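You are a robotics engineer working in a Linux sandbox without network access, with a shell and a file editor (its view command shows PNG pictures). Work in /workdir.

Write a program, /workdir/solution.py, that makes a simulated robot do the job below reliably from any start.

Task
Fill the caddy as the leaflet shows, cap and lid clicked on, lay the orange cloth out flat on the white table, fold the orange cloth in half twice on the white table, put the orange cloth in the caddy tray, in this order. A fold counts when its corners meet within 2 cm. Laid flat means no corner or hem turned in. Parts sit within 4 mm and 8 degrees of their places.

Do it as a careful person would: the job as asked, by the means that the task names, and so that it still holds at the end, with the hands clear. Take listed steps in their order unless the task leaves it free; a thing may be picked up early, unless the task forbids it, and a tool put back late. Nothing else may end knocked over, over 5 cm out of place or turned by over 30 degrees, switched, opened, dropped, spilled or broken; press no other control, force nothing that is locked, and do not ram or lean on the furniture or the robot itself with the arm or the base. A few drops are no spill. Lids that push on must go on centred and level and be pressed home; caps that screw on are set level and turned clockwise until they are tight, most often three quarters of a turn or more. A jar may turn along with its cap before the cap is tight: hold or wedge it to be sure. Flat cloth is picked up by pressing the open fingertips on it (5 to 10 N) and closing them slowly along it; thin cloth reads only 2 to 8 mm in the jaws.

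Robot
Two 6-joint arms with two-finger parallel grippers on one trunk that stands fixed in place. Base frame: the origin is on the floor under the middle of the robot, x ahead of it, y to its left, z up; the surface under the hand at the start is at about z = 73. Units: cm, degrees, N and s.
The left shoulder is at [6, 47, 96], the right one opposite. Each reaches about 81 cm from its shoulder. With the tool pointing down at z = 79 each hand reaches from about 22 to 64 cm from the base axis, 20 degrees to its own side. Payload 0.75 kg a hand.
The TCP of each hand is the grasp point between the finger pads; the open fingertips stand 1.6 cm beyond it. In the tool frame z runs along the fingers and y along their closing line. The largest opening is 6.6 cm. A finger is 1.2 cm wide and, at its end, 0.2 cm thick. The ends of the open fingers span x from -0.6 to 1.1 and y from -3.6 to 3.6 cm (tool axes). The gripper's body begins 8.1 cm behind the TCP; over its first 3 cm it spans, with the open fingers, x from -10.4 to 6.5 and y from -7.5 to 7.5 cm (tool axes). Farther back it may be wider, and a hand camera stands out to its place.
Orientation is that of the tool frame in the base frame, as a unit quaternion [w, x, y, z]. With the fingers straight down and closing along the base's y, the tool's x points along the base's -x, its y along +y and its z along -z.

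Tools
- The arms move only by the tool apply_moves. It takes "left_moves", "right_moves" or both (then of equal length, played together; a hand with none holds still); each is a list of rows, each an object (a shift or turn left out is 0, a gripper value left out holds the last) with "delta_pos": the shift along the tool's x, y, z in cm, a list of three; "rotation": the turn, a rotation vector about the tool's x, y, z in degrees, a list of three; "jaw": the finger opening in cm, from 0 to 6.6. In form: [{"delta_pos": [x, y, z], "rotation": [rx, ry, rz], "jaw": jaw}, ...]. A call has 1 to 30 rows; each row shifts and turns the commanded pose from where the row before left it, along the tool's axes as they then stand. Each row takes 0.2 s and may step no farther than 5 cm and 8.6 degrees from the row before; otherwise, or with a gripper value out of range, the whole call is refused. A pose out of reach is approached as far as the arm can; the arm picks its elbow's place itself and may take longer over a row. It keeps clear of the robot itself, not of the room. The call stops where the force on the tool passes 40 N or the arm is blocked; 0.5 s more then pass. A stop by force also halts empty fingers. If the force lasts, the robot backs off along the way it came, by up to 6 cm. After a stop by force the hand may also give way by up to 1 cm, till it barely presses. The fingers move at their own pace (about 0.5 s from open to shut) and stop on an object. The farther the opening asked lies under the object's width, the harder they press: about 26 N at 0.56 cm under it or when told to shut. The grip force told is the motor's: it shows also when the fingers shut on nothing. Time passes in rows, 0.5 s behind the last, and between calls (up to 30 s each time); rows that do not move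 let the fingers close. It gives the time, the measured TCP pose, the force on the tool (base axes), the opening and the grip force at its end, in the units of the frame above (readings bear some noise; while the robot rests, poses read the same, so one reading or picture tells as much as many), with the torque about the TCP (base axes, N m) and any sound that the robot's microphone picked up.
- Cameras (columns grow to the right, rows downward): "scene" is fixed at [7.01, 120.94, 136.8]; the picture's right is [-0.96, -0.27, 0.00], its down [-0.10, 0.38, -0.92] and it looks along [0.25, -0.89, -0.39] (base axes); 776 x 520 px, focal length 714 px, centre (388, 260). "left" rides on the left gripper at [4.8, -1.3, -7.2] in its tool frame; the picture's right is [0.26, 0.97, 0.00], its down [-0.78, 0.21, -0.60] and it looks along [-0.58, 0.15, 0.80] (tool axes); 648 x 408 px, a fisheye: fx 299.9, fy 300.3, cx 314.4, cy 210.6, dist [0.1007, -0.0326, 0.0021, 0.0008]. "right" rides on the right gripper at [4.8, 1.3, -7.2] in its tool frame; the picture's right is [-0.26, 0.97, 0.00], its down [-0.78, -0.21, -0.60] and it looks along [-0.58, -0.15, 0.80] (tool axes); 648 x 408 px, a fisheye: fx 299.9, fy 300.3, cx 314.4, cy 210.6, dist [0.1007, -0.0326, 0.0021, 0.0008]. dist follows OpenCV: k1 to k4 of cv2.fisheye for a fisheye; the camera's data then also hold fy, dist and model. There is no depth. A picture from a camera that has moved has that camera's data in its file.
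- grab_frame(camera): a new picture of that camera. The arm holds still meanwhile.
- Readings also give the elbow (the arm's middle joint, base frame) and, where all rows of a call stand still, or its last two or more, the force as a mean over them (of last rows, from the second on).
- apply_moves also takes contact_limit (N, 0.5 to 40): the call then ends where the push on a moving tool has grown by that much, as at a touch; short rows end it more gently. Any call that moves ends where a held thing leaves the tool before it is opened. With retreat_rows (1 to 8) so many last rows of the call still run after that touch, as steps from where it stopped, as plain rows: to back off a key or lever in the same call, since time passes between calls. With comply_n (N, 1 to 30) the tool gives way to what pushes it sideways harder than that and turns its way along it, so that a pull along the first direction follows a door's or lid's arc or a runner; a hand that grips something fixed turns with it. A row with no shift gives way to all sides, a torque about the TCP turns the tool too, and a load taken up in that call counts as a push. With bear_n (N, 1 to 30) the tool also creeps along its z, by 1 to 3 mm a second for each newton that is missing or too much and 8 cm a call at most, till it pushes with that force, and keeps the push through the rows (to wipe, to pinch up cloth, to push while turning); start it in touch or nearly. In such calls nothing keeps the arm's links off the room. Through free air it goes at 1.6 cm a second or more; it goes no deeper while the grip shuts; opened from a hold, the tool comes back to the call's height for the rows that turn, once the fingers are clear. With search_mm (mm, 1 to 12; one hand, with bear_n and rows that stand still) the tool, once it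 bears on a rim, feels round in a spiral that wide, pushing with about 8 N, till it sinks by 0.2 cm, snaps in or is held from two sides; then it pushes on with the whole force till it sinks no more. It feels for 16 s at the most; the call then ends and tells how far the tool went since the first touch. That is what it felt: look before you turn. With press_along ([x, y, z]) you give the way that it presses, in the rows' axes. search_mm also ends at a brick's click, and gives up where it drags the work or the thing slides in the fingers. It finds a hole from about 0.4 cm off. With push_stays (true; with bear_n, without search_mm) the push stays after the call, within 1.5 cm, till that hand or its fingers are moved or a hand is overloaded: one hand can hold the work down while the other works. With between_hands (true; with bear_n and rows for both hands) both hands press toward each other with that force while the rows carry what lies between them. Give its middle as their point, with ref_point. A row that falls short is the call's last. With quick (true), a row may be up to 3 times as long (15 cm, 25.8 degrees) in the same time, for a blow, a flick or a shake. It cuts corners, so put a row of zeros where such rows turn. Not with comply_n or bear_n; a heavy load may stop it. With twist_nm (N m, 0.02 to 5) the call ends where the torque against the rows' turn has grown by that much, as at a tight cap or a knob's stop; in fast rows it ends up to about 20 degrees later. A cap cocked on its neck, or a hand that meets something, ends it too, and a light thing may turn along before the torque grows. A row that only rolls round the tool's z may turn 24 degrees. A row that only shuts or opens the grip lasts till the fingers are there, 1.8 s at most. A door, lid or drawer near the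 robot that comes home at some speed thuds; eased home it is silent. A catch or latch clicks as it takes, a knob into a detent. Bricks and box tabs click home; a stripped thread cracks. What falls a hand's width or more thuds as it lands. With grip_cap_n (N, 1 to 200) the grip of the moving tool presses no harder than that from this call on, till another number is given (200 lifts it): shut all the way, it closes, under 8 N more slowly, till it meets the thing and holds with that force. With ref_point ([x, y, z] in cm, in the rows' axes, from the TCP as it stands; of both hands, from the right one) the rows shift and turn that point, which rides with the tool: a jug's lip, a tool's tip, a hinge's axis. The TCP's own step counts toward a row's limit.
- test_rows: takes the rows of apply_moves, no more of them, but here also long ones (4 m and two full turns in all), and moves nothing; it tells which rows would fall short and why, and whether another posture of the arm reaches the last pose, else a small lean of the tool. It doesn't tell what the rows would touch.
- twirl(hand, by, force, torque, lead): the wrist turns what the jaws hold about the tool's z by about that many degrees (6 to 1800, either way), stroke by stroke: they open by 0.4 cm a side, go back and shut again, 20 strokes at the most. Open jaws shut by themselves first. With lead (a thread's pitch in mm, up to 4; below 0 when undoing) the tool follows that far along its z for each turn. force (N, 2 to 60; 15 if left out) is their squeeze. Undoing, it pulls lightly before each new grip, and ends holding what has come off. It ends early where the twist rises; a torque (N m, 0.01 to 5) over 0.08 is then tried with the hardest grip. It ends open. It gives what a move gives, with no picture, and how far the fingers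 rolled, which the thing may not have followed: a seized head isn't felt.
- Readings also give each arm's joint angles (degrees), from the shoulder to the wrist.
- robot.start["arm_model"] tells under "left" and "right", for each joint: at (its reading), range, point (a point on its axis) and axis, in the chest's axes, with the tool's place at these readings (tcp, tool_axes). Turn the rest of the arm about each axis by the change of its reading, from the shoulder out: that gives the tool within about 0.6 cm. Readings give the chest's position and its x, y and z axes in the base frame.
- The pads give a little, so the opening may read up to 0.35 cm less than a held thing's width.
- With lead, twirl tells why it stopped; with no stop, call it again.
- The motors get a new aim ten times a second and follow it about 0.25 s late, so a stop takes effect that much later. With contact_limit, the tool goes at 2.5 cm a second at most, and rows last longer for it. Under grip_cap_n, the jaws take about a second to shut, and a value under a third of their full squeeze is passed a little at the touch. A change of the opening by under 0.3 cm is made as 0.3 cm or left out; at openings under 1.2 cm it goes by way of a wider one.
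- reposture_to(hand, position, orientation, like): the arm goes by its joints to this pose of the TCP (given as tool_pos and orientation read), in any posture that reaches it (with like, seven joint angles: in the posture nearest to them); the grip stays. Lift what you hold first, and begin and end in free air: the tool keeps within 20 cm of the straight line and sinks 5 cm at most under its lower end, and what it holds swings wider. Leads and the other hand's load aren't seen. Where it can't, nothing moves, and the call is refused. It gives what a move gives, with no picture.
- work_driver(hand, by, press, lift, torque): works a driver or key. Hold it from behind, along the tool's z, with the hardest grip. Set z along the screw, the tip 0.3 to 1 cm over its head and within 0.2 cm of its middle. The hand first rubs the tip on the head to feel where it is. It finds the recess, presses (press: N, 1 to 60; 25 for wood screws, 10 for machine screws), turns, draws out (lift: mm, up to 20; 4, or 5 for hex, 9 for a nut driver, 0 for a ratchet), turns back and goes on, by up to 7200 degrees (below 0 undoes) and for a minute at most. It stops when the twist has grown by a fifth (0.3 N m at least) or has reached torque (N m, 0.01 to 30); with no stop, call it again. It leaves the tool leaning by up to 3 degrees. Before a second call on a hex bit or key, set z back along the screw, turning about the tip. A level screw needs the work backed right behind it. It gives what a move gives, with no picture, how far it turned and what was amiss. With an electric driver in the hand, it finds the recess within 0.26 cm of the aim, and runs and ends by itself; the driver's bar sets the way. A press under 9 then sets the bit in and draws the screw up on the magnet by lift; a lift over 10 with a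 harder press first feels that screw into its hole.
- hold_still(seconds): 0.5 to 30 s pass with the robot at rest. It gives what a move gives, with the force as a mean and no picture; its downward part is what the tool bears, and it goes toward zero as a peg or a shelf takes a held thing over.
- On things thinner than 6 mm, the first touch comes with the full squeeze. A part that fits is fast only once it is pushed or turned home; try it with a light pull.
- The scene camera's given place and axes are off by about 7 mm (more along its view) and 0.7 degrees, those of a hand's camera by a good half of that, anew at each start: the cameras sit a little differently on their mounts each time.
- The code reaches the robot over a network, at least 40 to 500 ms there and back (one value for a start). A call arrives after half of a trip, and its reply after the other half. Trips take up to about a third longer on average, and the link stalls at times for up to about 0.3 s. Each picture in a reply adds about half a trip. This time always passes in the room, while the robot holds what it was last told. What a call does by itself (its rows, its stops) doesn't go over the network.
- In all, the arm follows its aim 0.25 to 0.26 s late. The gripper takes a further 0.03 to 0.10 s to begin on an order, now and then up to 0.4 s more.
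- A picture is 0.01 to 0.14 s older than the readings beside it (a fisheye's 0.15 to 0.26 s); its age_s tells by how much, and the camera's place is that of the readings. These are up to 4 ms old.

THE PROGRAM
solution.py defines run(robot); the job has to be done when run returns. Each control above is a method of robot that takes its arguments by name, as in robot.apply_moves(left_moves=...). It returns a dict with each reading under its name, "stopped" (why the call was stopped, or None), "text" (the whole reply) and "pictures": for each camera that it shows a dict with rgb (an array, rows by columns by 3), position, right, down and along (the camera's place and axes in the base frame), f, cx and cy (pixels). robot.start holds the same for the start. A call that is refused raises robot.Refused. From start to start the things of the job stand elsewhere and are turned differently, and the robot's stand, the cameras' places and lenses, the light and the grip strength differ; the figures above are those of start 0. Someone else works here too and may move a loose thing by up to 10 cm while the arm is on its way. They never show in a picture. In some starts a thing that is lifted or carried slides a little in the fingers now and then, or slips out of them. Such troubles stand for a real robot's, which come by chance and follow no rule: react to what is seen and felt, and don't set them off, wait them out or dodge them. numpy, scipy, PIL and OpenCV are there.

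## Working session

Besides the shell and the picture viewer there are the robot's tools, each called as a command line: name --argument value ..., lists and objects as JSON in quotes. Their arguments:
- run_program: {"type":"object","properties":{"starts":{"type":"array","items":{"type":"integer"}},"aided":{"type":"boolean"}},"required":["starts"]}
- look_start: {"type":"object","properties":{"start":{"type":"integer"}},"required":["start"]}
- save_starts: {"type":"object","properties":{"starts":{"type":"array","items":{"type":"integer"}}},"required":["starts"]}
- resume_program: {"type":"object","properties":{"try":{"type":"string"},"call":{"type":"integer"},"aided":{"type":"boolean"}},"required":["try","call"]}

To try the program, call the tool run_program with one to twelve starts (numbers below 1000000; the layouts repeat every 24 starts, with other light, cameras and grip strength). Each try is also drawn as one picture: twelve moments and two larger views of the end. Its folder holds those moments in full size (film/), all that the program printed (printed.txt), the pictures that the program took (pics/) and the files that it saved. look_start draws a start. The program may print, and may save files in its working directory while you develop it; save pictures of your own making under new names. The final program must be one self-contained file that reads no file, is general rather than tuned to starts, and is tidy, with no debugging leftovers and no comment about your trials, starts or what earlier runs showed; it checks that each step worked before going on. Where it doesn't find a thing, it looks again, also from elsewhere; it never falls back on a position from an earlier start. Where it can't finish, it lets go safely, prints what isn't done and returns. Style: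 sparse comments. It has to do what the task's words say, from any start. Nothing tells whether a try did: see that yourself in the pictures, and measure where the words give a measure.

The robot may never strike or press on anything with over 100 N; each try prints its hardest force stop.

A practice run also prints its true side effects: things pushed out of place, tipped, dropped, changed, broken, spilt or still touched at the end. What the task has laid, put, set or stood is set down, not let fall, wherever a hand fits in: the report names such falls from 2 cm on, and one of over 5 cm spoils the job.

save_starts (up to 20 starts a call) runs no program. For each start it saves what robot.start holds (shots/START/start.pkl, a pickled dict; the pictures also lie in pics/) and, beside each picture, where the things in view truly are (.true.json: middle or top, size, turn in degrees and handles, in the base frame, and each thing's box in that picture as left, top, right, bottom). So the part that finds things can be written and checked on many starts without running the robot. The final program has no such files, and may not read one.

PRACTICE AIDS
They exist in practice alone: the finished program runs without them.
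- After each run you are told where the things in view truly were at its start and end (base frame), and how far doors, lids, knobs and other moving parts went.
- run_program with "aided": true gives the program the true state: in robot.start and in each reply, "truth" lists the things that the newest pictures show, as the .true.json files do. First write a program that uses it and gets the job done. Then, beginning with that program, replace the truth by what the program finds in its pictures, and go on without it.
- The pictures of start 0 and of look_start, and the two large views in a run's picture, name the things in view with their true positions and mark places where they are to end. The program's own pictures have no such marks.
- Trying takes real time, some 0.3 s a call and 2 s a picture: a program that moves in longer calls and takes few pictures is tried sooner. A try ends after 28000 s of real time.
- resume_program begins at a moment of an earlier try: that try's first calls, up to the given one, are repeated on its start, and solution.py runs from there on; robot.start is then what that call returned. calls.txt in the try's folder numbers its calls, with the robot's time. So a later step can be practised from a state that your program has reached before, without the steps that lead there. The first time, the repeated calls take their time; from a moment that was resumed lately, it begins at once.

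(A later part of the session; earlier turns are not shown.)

run_program --starts '[197,198,199,200,201,202,203,204,205,207,208,213]' --aided true

```text
start 197: the program ran to its end; ended at 1237 s after 616 calls; force stops 0; side effects: none; picture: runs/062_start197/film.png
truly, at the start (base frame, cm): screen spray middle [35.6, -4.5, 77.8], turned 3.0 degrees; dust brush middle [29.7, -16.1, 79.1], turned -90.0 degrees; putty tin middle [29.3, -27.2, 74.8], turned -111.0 degrees; spray cap middle [36.2, 15.4, 74.5], turned -96.0 degrees; putty lid middle [33.2, 5.5, 73.6], turned 2.0 degrees; orange cloth middle [52.7, 2.6, 74.3], its own corners [[44.3, 9.6, 73.2], [45.3, 2.9, 73.1], [56.2, -6.5, 73.1], [57.3, 7.2, 74.5]], 30% lying open; white table top [56.8, 33.0, 73.0], turned -90.0 degrees; caddy tray top [45.3, -20.0, 73.6], turned -90.0 degrees; brush stand middle [29.7, -16.1, 74.2], turned -90.0 degrees; cleaning caddy middle [48.2, -20.0, 74.8], turned -90.0 degrees; green t-shirt middle [50.2, 54.1, 76.5], its own corners (two of the hem, then the upper outer ends) [[52.6, 48.1, 73.1], [47.9, 53.2, 73.1], [51.2, 64.9, 73.1], [54.1, 56.6, 73.1]], the middle of its top edge [52.4, 55.7, 80.7], 17% lying open
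truly, at the end (base frame, cm): screen spray middle [56.8, -14.4, 78.4], turned -85.0 degrees; dust brush middle [56.9, -20.5, 79.1], turned -108.0 degrees; putty tin middle [57.0, -26.2, 75.4], turned -36.0 degrees; spray cap middle [56.8, -14.4, 82.3], turned -171.0 degrees; putty lid middle [57.0, -26.2, 77.1], turned 29.0 degrees; orange cloth middle [32.4, 10.4, 73.3], its own corners [[25.8, 23.3, 73.1], [24.5, 24.1, 73.3], [24.8, -2.4, 73.4], [29.2, -4.0, 73.4]], 52% lying open; white table top [56.8, 33.0, 73.0], turned -90.0 degrees; caddy tray top [44.6, -20.5, 73.6], turned -89.0 degrees; brush stand middle [29.8, -16.2, 74.2], turned -91.0 degrees

start 198: the program ran to its end; ended at 1024 s after 603 calls; force stops 0; side effects: none; picture: runs/062_start198/film.png
truly, at the start (base frame, cm): screen spray middle [28.9, -16.9, 77.8], turned 172.0 degrees; dust brush middle [29.1, -22.9, 79.1], turned -82.0 degrees; putty tin middle [29.1, -32.0, 74.8], turned 83.0 degrees; spray cap middle [33.1, -10.8, 74.5], turned 29.0 degrees; putty lid middle [36.8, 14.5, 73.6], turned -83.0 degrees; orange cloth middle [51.2, -1.9, 74.9], its own corners [[42.6, 4.0, 73.3], [43.2, -2.3, 73.1], [57.1, -11.4, 73.1], [52.9, 3.9, 73.6]], 23% lying open; white table top [56.8, 28.0, 73.0], turned -90.0 degrees; caddy tray top [45.3, -25.0, 73.6], turned -90.0 degrees; brush stand middle [29.1, -22.9, 74.2], turned -82.0 degrees; cleaning caddy middle [48.2, -25.0, 74.8], turned -90.0 degrees; leaflet middle [75.9, -13.9, 86.3], turned -86.0 degrees
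truly, at the end (base frame, cm): screen spray middle [57.7, -19.0, 78.4], turned 82.0 degrees; dust brush middle [57.7, -25.0, 79.1], turned -87.0 degrees; putty tin middle [57.7, -30.8, 75.4], turned -30.0 degrees; spray cap middle [57.7, -19.0, 82.3], turned 13.0 degrees; putty lid middle [57.7, -30.8, 77.1], turned -64.0 degrees; orange cloth middle [46.9, -24.6, 74.2], its own corners [[39.5, -19.6, 73.7], [41.4, -17.0, 74.3], [41.6, -16.9, 74.3], [44.1, -18.1, 74.0]], 26% lying open; white table top [56.8, 28.0, 73.0], turned -90.0 degrees; caddy tray top [45.3, -25.0, 73.6], turned -90.0 degrees; brush stand middle [29.1, -22.9, 74.2], turned -82.0 degrees; cleaning caddy middle [48.2, -25.0, 74.8], turned -90.0 degrees; green t-shirt middle [50.2, 49.2, 76.5], its own corners (two of the hem, then the upper outer ends) [[52.6, 43.1, 73.1], [47.9, 48.2, 73.1], [51.2, 59.9, 73.1], [54.0, 51.6, 73.1]], the middle of its top edge [52.3, 50.7, 80.7], 17% lying open; leaflet middle [75.9, -13.9, 86.3], turned -86.0 degrees

start 199: the program ran to its end; ended at 860 s after 453 calls; force stops 0; side effects: none; picture: runs/062_start199/film.png
truly, at the start (base frame, cm): screen spray middle [38.8, -2.5, 77.8], turned 122.0 degrees; dust brush middle [30.2, -44.2, 79.1], turned -100.0 degrees; putty tin middle [34.1, -26.0, 74.8], turned -35.0 degrees; spray cap middle [29.4, -38.5, 74.5], turned 106.0 degrees; putty lid middle [31.4, -15.3, 73.6], turned 161.0 degrees; orange cloth middle [52.0, -16.9, 74.4], its own corners [[41.6, -10.9, 73.6], [46.9, -16.3, 73.1], [56.1, -26.4, 73.1], [56.2, -12.1, 75.6]], 31% lying open; white table top [56.8, 13.0, 73.0], turned -90.0 degrees; caddy tray top [45.3, -40.0, 73.6], turned -90.0 degrees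; brush stand middle [30.2, -44.2, 74.2], turned -100.0 degrees; cleaning caddy middle [48.2, -40.0, 74.8], turned -90.0 degrees; leaflet middle [73.7, -29.6, 86.3], turned -89.0 degrees; green t-shirt middle [50.2, 34.1, 76.5], its own corners (two of the hem, then the upper outer ends) [[52.6, 28.1, 73.1], [47.9, 33.2, 73.1], [51.2, 44.9, 73.1], [54.1, 36.6, 73.1]], the middle of its top edge [52.4, 35.7, 80.7], 17% lying open
truly, at the end (base frame, cm): screen spray middle [57.7, -34.0, 78.4], turned 16.0 degrees; dust brush middle [57.7, -40.0, 79.1], turned -104.0 degrees; putty tin middle [57.7, -45.8, 75.4], turned -77.0 degrees; spray cap middle [57.7, -34.0, 82.3], turned -111.0 degrees; putty lid middle [57.7, -45.8, 77.1], turned 74.0 degrees; orange cloth middle [42.2, -5.1, 74.0], its own corners [[36.4, -6.8, 74.4], [46.8, -9.6, 74.2], [33.1, -6.6, 73.1], [31.6, -2.6, 74.2]], 32% lying open; white table top [56.8, 13.0, 73.0], turned -90.0 degrees; caddy tray top [45.4, -40.0, 73.6], turned -90.0 degrees; green t-shirt middle [50.2, 34.1, 76.5], its own corners (two of the hem, then the upper outer ends) [[52.6, 28.1, 73.1], [47.9, 33.2, 73.1], [51.2, 44.9, 73.1], [54.1, 36.6, 73.1]], the middle of its top edge [52.4, 35.7, 80.7], 17% lying open

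start 200: the program ran to its end; ended at 590 s after 345 calls; force stops 1, the hardest at 40 N; side effects: none; picture: runs/062_start200/film.png
truly, at the start (base frame, cm): screen spray middle [36.0, -15.1, 77.8], turned -90.0 degrees; dust brush middle [31.0, -26.5, 79.1], turned -110.0 degrees; putty tin middle [29.6, -39.0, 74.8], turned 111.0 degrees; spray cap middle [37.9, -7.1, 74.5], turned 15.0 degrees; putty lid middle [38.1, 3.7, 73.6], turned 43.0 degrees; orange cloth middle [56.6, -7.7, 75.1], its own corners [[50.1, -0.4, 74.7], [52.1, -8.1, 73.1], [61.4, -16.4, 73.1], [57.6, -4.0, 73.0]], 21% lying open; white table top [56.8, 23.0, 73.0], turned -90.0 degrees; caddy tray top [45.3, -30.0, 73.6], turned -90.0 degrees; brush stand middle [31.0, -26.5, 74.2], turned -110.0 degrees; cleaning caddy middle [48.2, -30.0, 74.8], turned -90.0 degrees
truly, at the end (base frame, cm): screen spray middle [57.6, -24.0, 78.4], turned -178.0 degrees; dust brush middle [57.6, -30.0, 79.1], turned -111.0 degrees; putty tin middle [57.7, -35.8, 75.4], turned -138.0 degrees; spray cap middle [57.6, -24.0, 82.3], turned 17.0 degrees; putty lid middle [57.7, -35.8, 77.1], turned 15.0 degrees; orange cloth middle [44.8, -30.1, 74.0], its own corners [[38.4, -23.2, 73.8], [37.8, -23.6, 73.7], [36.4, -26.9, 74.2], [38.6, -23.6, 74.2]], 28% lying open; white table top [56.8, 23.0, 73.0], turned -90.0 degrees; caddy tray top [45.3, -30.0, 73.6], turned -90.0 degrees; brush stand middle [31.2, -26.6, 74.2], turned -109.0 degrees; cleaning caddy middle [48.2, -30.0, 74.8], turned -90.0 degrees; green t-shirt middle [50.2, 44.1, 76.5], its own corners (two of the hem, then the upper outer ends) [[52.6, 38.1, 73.1], [47.9, 43.2, 73.1], [51.2, 54.9, 73.1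], [54.1, 46.6, 73.1]], the middle of its top edge [52.4, 45.7, 80.7], 17% lying open; folded green t-shirt middle [43.3, 76.2, 76.1], turned -89.0 degrees; leaflet middle [74.5, -11.1, 86.3], turned -84.0 degrees; folded green t-shirt middle [44.1, 76.7, 74.0], turned -91.0 degrees

start 201: the program ran to its end; ended at 1038 s after 537 calls; force stops 0; side effects: none; picture: runs/062_start201/film.png
truly, at the start (base frame, cm): screen spray middle [31.4, -27.0, 77.8], turned -32.0 degrees; dust brush middle [28.9, -36.9, 79.1], turned -80.0 degrees; putty tin middle [30.3, -44.1, 74.8], turned -168.0 degrees; spray cap middle [33.3, 2.5, 74.5], turned -54.0 degrees; putty lid middle [35.8, -19.7, 73.6], turned -5.0 degrees; orange cloth middle [53.0, -12.6, 75.1], its own corners [[47.0, -4.6, 73.4], [48.3, -11.4, 73.1], [56.7, -22.2, 73.1], [53.6, -8.9, 73.1]], 20% lying open; white table top [56.8, 18.0, 73.0], turned -90.0 degrees; caddy tray top [45.3, -35.0, 73.6], turned -90.0 degrees; brush stand middle [28.9, -36.9, 74.2], turned -80.0 degrees; cleaning caddy middle [48.2, -35.0, 74.8], turned -90.0 degrees
truly, at the end (base frame, cm): screen spray middle [57.7, -29.0, 78.4], turned -115.0 degrees; dust brush middle [57.6, -35.0, 79.1], turned -147.0 degrees; putty tin middle [57.7, -40.8, 75.4], turned 78.0 degrees; spray cap middle [57.7, -29.0, 82.3], turned -58.0 degrees; putty lid middle [57.7, -40.8, 77.1], turned 104.0 degrees; orange cloth middle [46.7, -35.0, 74.1], its own corners [[41.8, -27.2, 73.7], [42.0, -28.9, 74.5], [42.0, -27.1, 74.3], [41.9, -27.4, 74.2]], 25% lying open; white table top [56.8, 18.0, 73.0], turned -90.0 degrees; caddy tray top [45.4, -35.0, 73.6], turned -90.0 degrees; brush stand middle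 [29.2, -36.9, 74.2], turned -80.0 degrees; cleaning caddy middle [48.3, -35.0, 74.8], turned -90.0 degrees; green t-shirt middle [50.2, 39.1, 76.5], its own corners (two of the hem, then the upper outer ends) [[52.6, 33.1, 73.1], [47.9, 38.2, 73.1], [51.2, 49.9, 73.1], [54.1, 41.6, 73.1]], the middle of its top edge [52.4, 40.7, 80.7], 17% lying open; folded green t-shirt middle [43.3, 71.2, 76.1], turned -89.0 degrees; leaflet middle [74.0, -24.5, 86.3], turned -96.0 degrees; folded green t-shirt middle [44.1, 71.7, 74.0], turned -91.0 degrees

start 202: the program ran to its end; ended at 912 s after 523 calls; force stops 0; side effects: none; picture: runs/062_start202/film.png
truly, at the start (base frame, cm): screen spray middle [32.1, -5.5, 77.8], turned 2.0 degrees; dust brush middle [28.6, -35.0, 79.1], turned -97.0 degrees; putty tin middle [28.1, -42.3, 74.8], turned -37.0 degrees; spray cap middle [38.2, -20.4, 74.5], turned 20.0 degrees; putty lid middle [36.5, -12.0, 73.6], turned -177.0 degrees; orange cloth middle [51.2, -9.7, 74.7], its own corners [[43.0, -3.5, 73.6], [45.2, -10.5, 73.0], [55.0, -19.3, 73.1], [52.6, -4.0, 73.6]], 23% lying open; white table top [56.8, 18.0, 73.0], turned -90.0 degrees; caddy tray top [45.3, -35.0, 73.6], turned -90.0 degrees; cleaning caddy middle [48.2, -35.0, 74.8], turned -90.0 degrees; brush stand middle [28.6, -35.0, 74.2], turned -97.0 degrees; leaflet middle [72.8, -12.2, 86.3], turned -88.0 degrees; green t-shirt middle [50.2, 39.1, 76.5], its own corners (two of the hem, then the upper outer ends) [[52.6, 33.1, 73.1], [47.9, 38.2, 73.1], [51.2, 49.9, 73.1], [54.1, 41.6, 73.1]], the middle of its top edge [52.4, 40.7, 80.7], 17% lying open
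truly, at the end (base frame, cm): screen spray middle [57.3, -29.1, 78.4], turned -99.0 degrees; dust brush middle [57.4, -35.0, 79.1], turned -21.0 degrees; putty tin middle [57.5, -40.8, 75.4], turned -150.0 degrees; spray cap middle [57.3, -29.1, 82.3], turned 3.0 degrees; putty lid middle [57.5, -40.8, 77.1], turned 135.0 degrees; orange cloth middle [47.6, 2.9, 73.7], its own corners [[43.4, 9.7, 73.1], [46.8, 4.6, 74.9], [34.6, -3.9, 73.1], [51.0, -12.1, 74.3]], 41% lying open; white table top [56.8, 18.0, 73.0], turned -90.0 degrees; caddy tray top [45.1, -35.1, 73.6], turned -90.0 degrees; green t-shirt middle [50.3, 39.2, 76.5], its own corners (two of the hem, then the upper outer ends) [[52.6, 33.1, 73.1], [47.9, 38.2, 73.1], [51.2, 50.0, 73.1], [54.1, 41.6, 73.1]], the middle of its top edge [52.6, 40.8, 80.5], 17% lying open; brush stand middle [28.6, -35.0, 74.2], turned -97.0 degrees; cleaning caddy middle [48.0, -35.1, 74.8], turned -90.0 degrees

start 203: the program ran to its end; ended at 1277 s after 579 calls; force stops 0; side effects: none; picture: runs/062_start203/film.png
truly, at the start (base frame, cm): screen spray middle [41.9, -11.7, 77.8], turned 42.0 degrees; dust brush middle [29.9, -25.9, 79.1], turned -101.0 degrees; putty tin middle [30.1, -15.5, 74.8], turned 14.0 degrees; spray cap middle [31.5, -33.8, 74.5], turned 32.0 degrees; putty lid middle [31.4, -4.7, 73.6], turned 179.0 degrees; orange cloth middle [54.3, -0.2, 74.7], its own corners [[44.9, 3.7, 73.6], [49.7, 0.3, 73.1], [59.2, -9.4, 73.1], [54.2, 5.0, 74.2]], 24% lying open; white table top [56.8, 28.0, 73.0], turned -90.0 degrees; caddy tray top [45.3, -25.0, 73.6], turned -90.0 degrees; brush stand middle [29.9, -25.9, 74.2], turned -101.0 degrees; cleaning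 caddy middle [48.2, -25.0, 74.8], turned -90.0 degrees
truly, at the end (base frame, cm): screen spray middle [57.6, -18.9, 78.4], turned -39.0 degrees; dust brush middle [57.7, -24.9, 79.1], turned -95.0 degrees; putty tin middle [57.7, -30.6, 75.4], turned -14.0 degrees; spray cap middle [57.6, -18.9, 82.3], turned 127.0 degrees; putty lid middle [57.7, -30.6, 77.1], turned -157.0 degrees; orange cloth middle [34.0, 0.6, 73.4], its own corners [[28.4, 6.9, 73.1], [27.4, 7.8, 74.0], [29.3, 8.9, 73.8], [28.1, 6.7, 73.3]], 28% lying open; white table top [56.8, 28.0, 73.0], turned -90.0 degrees; caddy tray top [45.3, -24.9, 73.6], turned -89.0 degrees; brush stand middle [30.0, -26.0, 74.2], turned -101.0 degrees; cleaning caddy middle [48.2, -24.9, 74.8], turned -89.0 degrees

start 204: the program ran to its end; ended at 760 s after 397 calls; force stops 0; side effects: none; picture: runs/062_start204/film.png
truly, at the start (base frame, cm): screen spray middle [38.3, -9.0, 77.8], turned -18.0 degrees; dust brush middle [36.1, -21.4, 79.1], turned -97.0 degrees; putty tin middle [33.4, -35.0, 74.8], turned -95.0 degrees; spray cap middle [31.5, -5.2, 74.5], turned 30.0 degrees; putty lid middle [45.5, 15.8, 73.6], turned -120.0 degrees; orange cloth middle [57.5, 1.3, 74.6], its own corners [[47.2, 5.9, 73.7], [52.1, 1.4, 73.1], [64.2, -5.7, 73.1], [62.7, 6.2, 76.8]], 26% lying open; white table top [61.8, 28.0, 73.0], turned -90.0 degrees; caddy tray top [50.3, -25.0, 73.6], turned -90.0 degrees; brush stand middle [36.1, -21.4, 74.2], turned -97.0 degrees; cleaning caddy middle [53.2, -25.0, 74.8], turned -90.0 degrees; green t-shirt middle [55.2, 49.1, 76.5], its own corners (two of the hem, then the upper outer ends) [[57.6, 43.1, 73.1], [52.9, 48.2, 73.1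], [56.2, 59.9, 73.1], [59.1, 51.6, 73.1]], the middle of its top edge [57.4, 50.7, 80.7], 17% lying open
truly, at the end (base frame, cm): screen spray middle [46.7, -13.1, 74.6], turned -68.0 degrees; dust brush middle [36.1, -21.4, 79.1], turned -97.0 degrees; putty tin middle [35.6, -35.5, 75.2], turned -43.0 degrees; spray cap middle [58.0, -13.4, 74.5], turned 130.0 degrees; putty lid middle [46.6, 16.8, 73.6], turned -134.0 degrees; orange cloth middle [50.7, 5.5, 73.4], its own corners [[44.0, 18.4, 75.6], [44.5, -5.5, 74.0], [45.6, -8.2, 73.1], [46.3, 17.5, 74.4]], 51% lying open; white table top [61.8, 28.0, 73.0], turned -90.0 degrees; caddy tray top [50.3, -25.0, 73.6], turned -90.0 degrees; brush stand middle [36.1, -21.4, 74.2], turned -97.0 degrees; cleaning caddy middle [53.2, -25.0, 74.8], turned -90.0 degrees

start 205: the program ran to its end; ended at 905 s after 537 calls; force stops 1, the hardest at 40 N; side effects: none; picture: runs/062_start205/film.png
truly, at the start (base frame, cm): screen spray middle [33.5, 15.2, 77.8], turned 95.0 degrees; dust brush middle [30.8, -24.8, 79.1], turned -82.0 degrees; putty tin middle [28.0, -32.8, 74.8], turned 44.0 degrees; spray cap middle [33.2, -6.1, 74.5], turned 161.0 degrees; putty lid middle [31.3, 2.9, 73.6], turned 110.0 degrees; orange cloth middle [49.4, -0.2, 74.4], its own corners [[39.1, 4.4, 73.4], [43.7, 0.2, 73.1], [54.9, -9.3, 73.1], [52.8, 4.6, 74.3]], 30% lying open; white table top [56.8, 28.0, 73.0], turned -90.0 degrees; caddy tray top [45.3, -25.0, 73.6], turned -90.0 degrees; brush stand middle [30.8, -24.8, 74.2], turned -82.0 degrees; cleaning caddy middle [48.2, -25.0, 74.8], turned -90.0 degrees; leaflet middle [75.0, -11.0, 86.3], turned -81.0 degrees
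truly, at the end (base frame, cm): screen spray middle [57.6, -19.0, 78.4], turned 1.0 degrees; dust brush middle [57.7, -24.9, 79.1], turned -78.0 degrees; putty tin middle [57.7, -30.7, 75.4], turned -57.0 degrees; spray cap middle [57.6, -19.0, 82.3], turned 151.0 degrees; putty lid middle [57.7, -30.7, 77.1], turned 82.0 degrees; orange cloth middle [46.1, -26.0, 74.0], its own corners [[40.3, -19.8, 74.8], [41.1, -20.9, 74.6], [40.8, -17.1, 73.7], [40.9, -17.5, 74.7]], 28% lying open; white table top [56.8, 28.0, 73.0], turned -90.0 degrees; caddy tray top [45.4, -24.9, 73.6], turned -90.0 degrees; brush stand middle [30.8, -24.8, 74.2], turned -82.0 degrees; cleaning caddy middle [48.3, -25.0, 74.8], turned -90.0 degrees; green t-shirt middle [50.2, 49.1, 76.5], its own corners (two of the hem, then the upper outer ends) [[52.6, 43.1, 73.1], [47.9, 48.2, 73.1], [51.2, 59.9, 73.1], [54.1, 51.6, 73.1]], the middle of its top edge [52.4, 50.7, 80.7], 17% lying open; leaflet middle [75.0, -11.0, 86.3], turned -81.0 degrees

start 207: the program ran to its end; ended at 831 s after 455 calls; force stops 0; side effects: none; picture: runs/062_start207/film.png
truly, at the start (base frame, cm): screen spray middle [40.4, -16.3, 77.8], turned 6.0 degrees; dust brush middle [30.9, -31.3, 79.1], turned -92.0 degrees; putty tin middle [30.6, -39.9, 74.8], turned 81.0 degrees; spray cap middle [28.1, -20.2, 74.5], turned -26.0 degrees; putty lid middle [28.9, 4.1, 73.6], turned 49.0 degrees; orange cloth middle [55.9, -7.6, 74.7], its own corners [[46.1, -4.2, 73.7], [50.8, -7.4, 73.1], [62.3, -15.6, 73.1], [56.8, -2.9, 74.8]], 23% lying open; white table top [56.8, 23.0, 73.0], turned -90.0 degrees; caddy tray top [45.3, -30.0, 73.6], turned -90.0 degrees; brush stand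 middle [30.9, -31.3, 74.2], turned -92.0 degrees; cleaning caddy middle [48.2, -30.0, 74.8], turned -90.0 degrees
truly, at the end (base frame, cm): screen spray middle [57.7, -24.0, 78.4], turned -78.0 degrees; dust brush middle [57.7, -30.0, 79.1], turned -75.0 degrees; putty tin middle [57.7, -35.7, 75.4], turned -32.0 degrees; spray cap middle [57.7, -24.0, 82.3], turned -76.0 degrees; putty lid middle [57.7, -35.7, 77.1], turned 5.0 degrees; orange cloth middle [39.3, 0.8, 73.3], its own corners [[53.0, 13.5, 74.2], [27.5, 14.0, 73.1], [25.3, -11.9, 73.8], [50.8, -12.4, 74.4]], 91% lying open; white table top [56.8, 23.0, 73.0], turned -90.0 degrees; caddy tray top [45.4, -30.0, 73.6], turned -90.0 degrees; brush stand middle [30.9, -31.3, 74.2], turned -93.0 degrees; cleaning caddy middle [48.3, -30.0, 74.8], turned -90.0 degrees

start 208: the program ran to its end; ended at 935 s after 480 calls; force stops 0; side effects: none; picture: runs/062_start208/film.png
truly, at the start (base frame, cm): screen spray middle [39.3, -8.4, 77.8], turned 169.0 degrees; dust brush middle [29.3, -40.8, 79.1], turned -86.0 degrees; putty tin middle [28.6, -49.4, 74.8], turned 105.0 degrees; spray cap middle [35.4, -26.9, 74.5], turned -126.0 degrees; putty lid middle [33.4, -14.6, 73.6], turned 94.0 degrees; orange cloth middle [52.8, -12.6, 74.7], its own corners [[43.6, -7.6, 73.1], [46.2, -14.8, 73.1], [59.7, -20.9, 73.1], [50.9, -5.0, 73.1]], 25% lying open; white table top [56.8, 13.0, 73.0], turned -90.0 degrees; caddy tray top [45.3, -40.0, 73.6], turned -90.0 degrees; brush stand middle [29.3, -40.8, 74.2], turned -86.0 degrees; cleaning caddy middle [48.2, -40.0, 74.8], turned -90.0 degrees
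truly, at the end (base frame, cm): screen spray middle [57.7, -34.0, 78.4], turned 66.0 degrees; dust brush middle [57.7, -40.0, 79.1], turned 18.0 degrees; putty tin middle [57.7, -45.8, 75.4], turned 1.0 degrees; spray cap middle [57.7, -34.0, 82.3], turned -176.0 degrees; putty lid middle [57.7, -45.8, 77.1], turned -37.0 degrees; orange cloth middle [46.1, -39.3, 74.1], its own corners [[40.8, -32.0, 74.5], [40.7, -31.7, 74.6], [40.8, -32.7, 75.3], [41.9, -31.6, 74.9]], 25% lying open; white table top [56.8, 13.0, 73.0], turned -90.0 degrees; caddy tray top [45.4, -39.9, 73.6], turned -90.0 degrees; brush stand middle [29.5, -40.8, 74.2], turned -86.0 degrees; cleaning caddy middle [48.3, -39.9, 74.8], turned -90.0 degrees; green t-shirt middle [50.2, 34.1, 76.5], its own corners (two of the hem, then the upper outer ends) [[52.6, 28.1, 73.1], [47.9, 33.2, 73.1], [51.2, 44.9, 73.1], [54.1, 36.6, 73.1]], the middle of its top edge [52.4, 35.7, 80.7], 17% lying open; folded green t-shirt middle [44.1, 66.7, 74.0], turned -91.0 degrees; leaflet middle [74.4, -22.7, 86.3], turned -92.0 degrees

start 213: the program ran to its end; ended at 989 s after 556 calls; force stops 0; side effects: none; picture: runs/062_start213/film.png
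truly, at the start (base frame, cm): screen spray middle [34.6, -0.1, 77.8], turned -84.0 degrees; dust brush middle [33.3, -26.4, 79.1], turned -104.0 degrees; putty tin middle [34.8, -40.8, 74.8], turned -117.0 degrees; spray cap middle [32.5, -12.5, 74.5], turned 121.0 degrees; putty lid middle [43.0, -12.1, 73.6], turned 110.0 degrees; orange cloth middle [60.8, -4.2, 74.8], its own corners [[52.2, 2.0, 73.1], [57.0, -2.6, 73.1], [68.1, -11.3, 74.8], [60.5, 4.2, 73.1]], 22% lying open; white table top [61.8, 23.0, 73.0], turned -90.0 degrees; caddy tray top [50.3, -30.0, 73.6], turned -90.0 degrees; brush stand middle [33.3, -26.4, 74.2], turned -104.0 degrees; cleaning caddy middle [53.2, -30.0, 74.8], turned -90.0 degrees
truly, at the end (base frame, cm): screen spray middle [62.5, -24.0, 78.4], turned -172.0 degrees; dust brush middle [62.6, -30.0, 79.1], turned -135.0 degrees; putty tin middle [62.6, -35.8, 75.4], turned -45.0 degrees; spray cap middle [62.5, -24.0, 82.3], turned 51.0 degrees; putty lid middle [62.6, -35.8, 77.1], turned 23.0 degrees; orange cloth middle [39.6, 0.0, 73.3], its own corners [[33.0, -13.0, 73.5], [31.2, -12.8, 73.1], [34.1, 13.5, 74.3], [36.6, 14.3, 73.5]], 52% lying open; white table top [61.8, 23.0, 73.0], turned -90.0 degrees; caddy tray top [50.2, -30.0, 73.6], turned -90.0 degrees; brush stand middle [33.4, -26.5, 74.2], turned -104.0 degrees
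```

```bash
cd /workdir; python tmp/sm.py 062 | cut -c1-1500
```

```text
062_start197 !force !force !force !force  |#1[143] 0.30 Pl:0.16 Pr:0.2 T26  |#2[167] 0.60 Hl:0.29 Hr:0.2 T23  |#3[187] 0.86 s1.7  |#4[232] 0.91 s0.5 Hl:0.2 Hr:0.2  |#5[280] 0.47  |#6[289] 0.47 Hl:0.3  |#7[326] 0.26  |#8[346] 0.26 !left !reach Pl:0.89 Pr:0.2 T10  |#9[364] 0.27 Pl:0.24 Pr:0.4 T18  |#10[386] 0.42 Pl:0.16 Pr:0.21 T16  |#11[405] 0.70 Hl:0.16 Pr:0.4 T20  |#12[428] 0.75 s1.6 !left Pl:0.2 Pr:0.2 T20  |#13[447] 0.84 s1.2  |#14[496] 0.83 s1.5 rp rp Hl:0.21 Hr:0.2 T24  |#15[527] 0.95 s0.6  |#16[539] 0.95 s0.5 Hl:0.38 Hr:0.23  |#17[614] 0.52  |#18[616] 0.52
062_start198 !opped in row 4 (right hand): i !opped in row 4 (right hand): i !force  |#1[120] 0.23 Pl:0.19 Pr:0.31 T17  |#2[141] 0.71 Hl:0.19 Hr:0.19 T24  |#3[161] 0.96 s0.6  |#4[173] 0.96 s0.6 Hl:0.17 Hr:0.19  |#5[220] 0.50  |#6[229] 0.50 Hl:0.36  |#7[266] 0.27  |#8[285] 0.27  |#9[295] 0.27  |#10[298] 0.27 Pl:0.22 Pr:0.17 T15  |#11[318] 0.37 Pl:0.17 Pr:0.22 T35  |#12[343] 0.59 Hl:0.17 Hr:0.17 T24  |#13[363] 0.94 s1.3  |#14[382] 0.94 s1.9 Hl:0.17 Hr:0.17 T25  |#15[403] 0.97 s1.3  |#16[434] 0.97 s0.6 Hl:0.17 Hr:0.22  |#17[500] 0.51  |#18[509] 0.51 Hl:0.19  |#19[541] 0.26  |#20[573] 0.26  |#21[583] 0.26 Hr:0.26 END [-6.32  5.65  0.7  -4.41  8.24  1.3  -4.21  8.34  1.3  -1.71  7.13  1.  ] [0.2 2.8 2.9 3.3 3.5 4.8] 3616
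062_start199 !force !force !force  |#1[129] 0.31 SHAKE Pr:0.24  |#2[143] 0.29 Pl:0.2 Pr:0.34 T25  |#3[165] 0.51 Pl:0.2 Pr:0.17 T18  |#4[183] 0.75 Hl:0.17 Hr:0.34 T23  |#5[203] 0.97 s0.6  |#6[215] 0.97 s0.6 Hl:0.2 Hr:0.2  |#7[269] 0.49 !left Pl:0.27 Pr:0.17 T21  |#8[288] 0.51 Pl:0.34 Pr:0.2 T20  |#9[306] 0.36 Pl:0.31 Pr:0.71 T24  |#10[327] 0.35 !left Pl:0.2 Pr:0.2 T22  |#11[347] 0.31 Pl:0.24 Pr:0.17 T31 !left  |#12[371] 0.27 Pl:0.2 Pr:0.24 T26  |#13[393] 0.60 !left !left Pl:0.24 Pr:0.17 T17  |#14[413] 0.61 rp Hl:0.24 Hr:0.37 !left T26  |#15[438] 0.22 Pl:0.17 Pr:0.24 !left T13  |#16[453] 0.32
062_start200 !force !force  |#1[120] 0.21 !left !reach Pl:0.32 Pr:0.06 NOPLAN  |#2[143] 0.22 Pl:0.29 Pr:0.16 T24  |#3[168] 0.46 Pl:0.13 Pr:0.19 T18  |#4[185] 0.72 Pl:0.26 Hr:0.7 T19  |#5[205] 0.95 s2.0  |#6[217] 0.95 s1.5 Hl:0.32 Hr:0.22  |#7[262] 0.51  |#8[271] 0.50 Hl:0.32  |#9[296] 0.27  |#10[315] 0.27  |#11[324] 0.27 !force Hr:0.29 END [-7.37  6.85  0.8  -7.97  6.45  0.7  -9.35  3.14  1.2  -7.17  6.45  1.2 ] [0.6 0.7 0.9 3.6 4.  4.2] 2249
062_start201 !force !force !force !force  |#1[125] 0.20 Pl:0.16 Pr:0.0 Pr1:0.0 Pr2:0.0  |#2[153] 0.23 Hl:0.18 Hr:0.23 T31  |#3[181] 0.53 Pl:0.26 Pr:0.2 T20  |#4[198] 0.76 s1.8 rp rp !left Hl:0.18 Hr:0.2 T22  |#5[229] 0.94 s0.5  |#6[241] 0.94 s0.5 Hl:0.42 Hr:0.23  |#7[288] 0.44  |#8[294] 0.44 Pl:0.2 Pr:0.26 T21  |#9[312] 0.49 Pl:0.26 Pr:0.2 !left T24  |#10[329] 0.24 Pl:0.38 Pr:0.38 T13  |#11[347] 0.23 Pl:0.27 Pr:0.38 T25  |#12[371] 0.40 Pl:0.4 Pr:0.23 T18  |#13[389] 0.67 Hl:0.2 Hr:0.2 T26  |#14[411] 0.95 s1.1  |#15[423] 0.95 s0.9 Hl:0.29 Hr:0.16  |#16[465] 0.50  |#17[474] 0.51 Hl:0.2  |#18[499] 0.25  |#19[507] 0.25  |#20[517] 0.26 Hr:0.96 END [-5.19  7.7   0.7  -5.02  5.99  1.5  -4.99  7.79  1.3  -5.09  7.49  1.2 ] [0.3 0.5 0.6 1.5 1.8 1.9] 3656
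062_start202 !force !opped in row 4 (right hand): i !force  |#1[117] 0.23 Pl:0.34 Pr:0.17 T25  |#2[141] 0.41 Pl:0.17 Pr:0.22 T18  |#3[158] 0.74 Hl:0.17 Hr:0.2 T23  |#4[178] 0.95 s1.1  |#5[191] 0.95 s1.0 Hl:0.17 Hr:0.22  |#6[241] 0.50  |#7[250] 0.49 Hl:0.28  |#8[274] 0.26  |#9[300] 0.25 Pl:0.62 Pr:0.17 T18  |#10[321] 0.34 Pl:0.2 Pr:0.0 Pr1:0.2 T27  |#11[347] 0.59 Hl:0.22 Hr:0.2 T24  |#12[368] 0.96 s0.5  |#13[381] 0.96 s0.5 rp Hl:0.87 Hr:0.17  |#14[419] 0.51  |#15[429] 0.51 Hl:0.22  |#16[454] 0.26  |#17[473] 0.26  |#18[482] 0.27  |#19[484] 0.27 Pl:0.2 Pr:0.31 T15  |#20[502] 0.38 Pl:0.25 Pr:0.73 T27  |#21[523] 0.41
062_start203 !force !force !force !force  |#1[126] 0.24 !left Pl:0.28 Pr:0.17 T13  |#2[145] 0.66 Hl:0.17 Hr:0.17 T24  |#3[165] 0.93 s0.8  |#4[184] 0.93 s0.6 !reach Hl:0.14 Hr:0.2  |#5[262] 0.52 !left Pl:0.76 Pr:0.17 T24  |#6[284] 0.50 Pl:0.28 Pr:0.22 T20  |#7[301] 0.33 !left Pl:0.25 Pr:0.84 T23  |#8[321] 0.28 !left !left Pl:0.31 Pr:0.22 T18  |#9[343] 0.26 Pl:0.28 Pr:0.22 T21  |#10[362] 0.28 Pl:0.22 Pr:0.2 T24  |#11[383] 0.49 !left !reach Pl:0.25 Pr:0.17 T14  |#12[405] 0.61 rp Hl:0.14 Hr:0.14 T25  |#13[437] 0.98 s0.5  |#14[453] 0.98 s0.5 rp Hl:0.2 Hr:0.17  |#15[507] 0.51  |#16[516] 0.51 Hl:0.42  |#17[542] 0.26  |#18[566] 0.28  |#19[576] 0.28  |#20[579] 0.28
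062_start204 !left raise Trouble('the %s was not found' % part.name) <run_path>.Trouble: the tin was not found  |#1[37] 0.26 SHAKE Pl:0.41  |#2[50] 0.30 Pl:0.33 Pr:0.18 T20  |#3[69] 0.39 Pl:0.22 Pr:0.15 T21  |#4[89] 0.73 Pl:0.22 Pr:0.22 !left T17  |#5[108] 0.29 Pl:0.3 Pr:0.18 T21  |#6[134] 0.37 Pl:0.22 Pr:0.44 T26  |#7[156] 0.37 !left Pl:0.26 Pr:0.22 T17  |#8[178] 0.36 Pl:0.18 Pr:0.7 T28  |#9[199] 0.40 Pl:0.18 Pr:0.18 T20  |#10[218] 0.66 Pl:0.3 Hr:0.41 T16  |#11[238] 0.57 Pl:0.22 Pr:0.15 T21  |#12[257] 0.89 s1.0  |#13[269] 0.89 s1.0 Hl:0.22 Hr:0.18 T25  |#14[290] 0.96 s1.4  |#15[302] 0.96 s1.3 rp Hl:0.22 Hr:0.22  |#16[354] 0.41  |#17[360] 0.41 !left Pl:0.15 Pr:0.22 T23  |#18[379] 0.49 Pl:0.22 Pr:0.3 T21  |#19[397] 0.51
062_start205 !force !force !force  |#1[130] 0.30 !left Pl:0.17 Pr:0.17 T32  |#2[158] 0.59 Pl:0.2 Pr:0.2 T20  |#3[176] 0.76 s1.2 Hl:0.2 Hr:0.2 T25  |#4[197] 0.95 s0.5  |#5[209] 0.95 s0.5 Hl:0.22 Hr:0.29  |#6[270] 0.46  |#7[279] 0.48 Hl:0.31  |#8[304] 0.25  |#9[318] 0.26  |#10[328] 0.25  |#11[331] 0.25 Pl:0.2 Pr:0.2 T15  |#12[351] 0.64 Hl:0.15 Hr:0.19 T24  |#13[372] 0.97 s0.7  |#14[384] 0.97 s0.6 Hl:0.17 Hr:0.58  |#15[441] 0.49  |#16[451] 0.48 Hl:0.2  |#17[475] 0.26  |#18[506] 0.27  |#19[516] 0.28 !force Hr:0.85 END [-5.22  5.38  1.8  -4.41  4.28  1.6  -4.74  8.08  0.7  -4.64  7.68  1.7 ] [1.1 1.4 2.4 3.  3.4 3.9] 3222
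062_start207 !opped in row 4 (right hand): i !force !force !force  |#1[123] 0.23 Pl:0.6 Pr:0.21 T29  |#2[151] 0.53 !left Pl:0.18 Pr:0.18 T19  |#3[170] 0.78 Hl:0.16 Hr:0.18 T25  |#4[191] 0.98 s0.4  |#5[203] 0.98 s0.5 Hl:0.18 Hr:0.21  |#6[247] 0.48  |#7[256] 0.48 Hl:0.23  |#8[292] 0.25  |#9[314] 0.26 SHAKE Pl:0.21  |#10[329] 0.21 Pl:0.34 Pr:0.23 T12  |#11[349] 0.21 Pl:0.7 Pr:0.23 T13  |#12[368] 0.25 !left Pl:0.23 Pr:0.86 T18  |#13[389] 0.65 Pl:0.21 Hr:0.18 T22  |#14[408] 0.77 s1.7 Hl:0.39 Hr:0.47 T22  |#15[429] 0.92 s1.1  |#16[455] 0.91 s1.6
062_start208 !force !opped in row 4 (right hand): i !force !force  |#1[126] 0.25 SHAKE Pr:0.22  |#2[138] 0.39 Pl:0.4 Pr:0.15 T23  |#3[157] 0.39 Pl:0.31 Pr:0.19 T21  |#4[175] 0.55 Pl:0.22 Pr:0.31 T20  |#5[192] 0.82 s0.9 Hl:0.15 Hr:0.22 T25  |#6[212] 0.96 s0.7  |#7[231] 0.96 s0.9 Hl:0.19 Hr:0.19  |#8[285] 0.49  |#9[291] 0.49 Pl:0.15 Pr:0.25 !left T21  |#10[306] 0.30 Pl:0.65 Pr:0.37 T21  |#11[325] 0.67 Hl:0.19 Hr:0.0 Hr1:0.19 T23  |#12[355] 0.96 s0.6  |#13[367] 0.96 s0.7 Hl:0.15 Hr:0.25  |#14[410] 0.50  |#15[419] 0.49 Hl:0.34  |#16[444] 0.24  |#17[451] 0.24  |#18[460] 0.24 Hr:0.99 END [-5.03  8.14  1.5  -5.14  8.44  1.6  -5.03  7.44  2.3  -3.94  8.55  1.9 ] [0.3 1.1 1.2 1.2 1.2 1.6] 3227
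062_start213 !force !topped in row 4 (right hand):  !force  |#1[134] 0.22 SHAKE  |#2[140] 0.22 SHAKE rp rp !reach !reach Hl:0.27  |#3[164] 0.33 Pl:0.32 Pr:0.19 T24  |#4[183] 0.50 Pl:0.0 Pr:0.36 Pl1:0.19 T17  |#5[207] 0.48 Pl:0.0 Pr:0.19 Pl1:0.46 T23  |#6[236] 0.82 s0.9 Hl:0.17 Hr:0.18 T24  |#7[256] 0.95 s1.1  |#8[268] 0.95 s1.1 rp Hl:0.22 Hr:0.26  |#9[341] 0.43 Pl:0.39 Pr:0.2 T20  |#10[358] 0.52 Pl:0.18 Pr:0.53 T20  |#11[376] 0.43 Pl:0.21 Pr:0.17 T9  |#12[394] 0.39 !left Pl:0.17 Pr:0.18 T19  |#13[418] 0.46 Pl:0.16 Pr:0.16 T19  |#14[435] 0.78 s0.7 Hl:0.19 Hr:0.2 T21  |#15[456] 0.96 s0.9  |#16[468] 0.96 s0.9 !reach Hl:0.0 Hr:0.18 Hl1:0.23  |#17[556] 0.52
```

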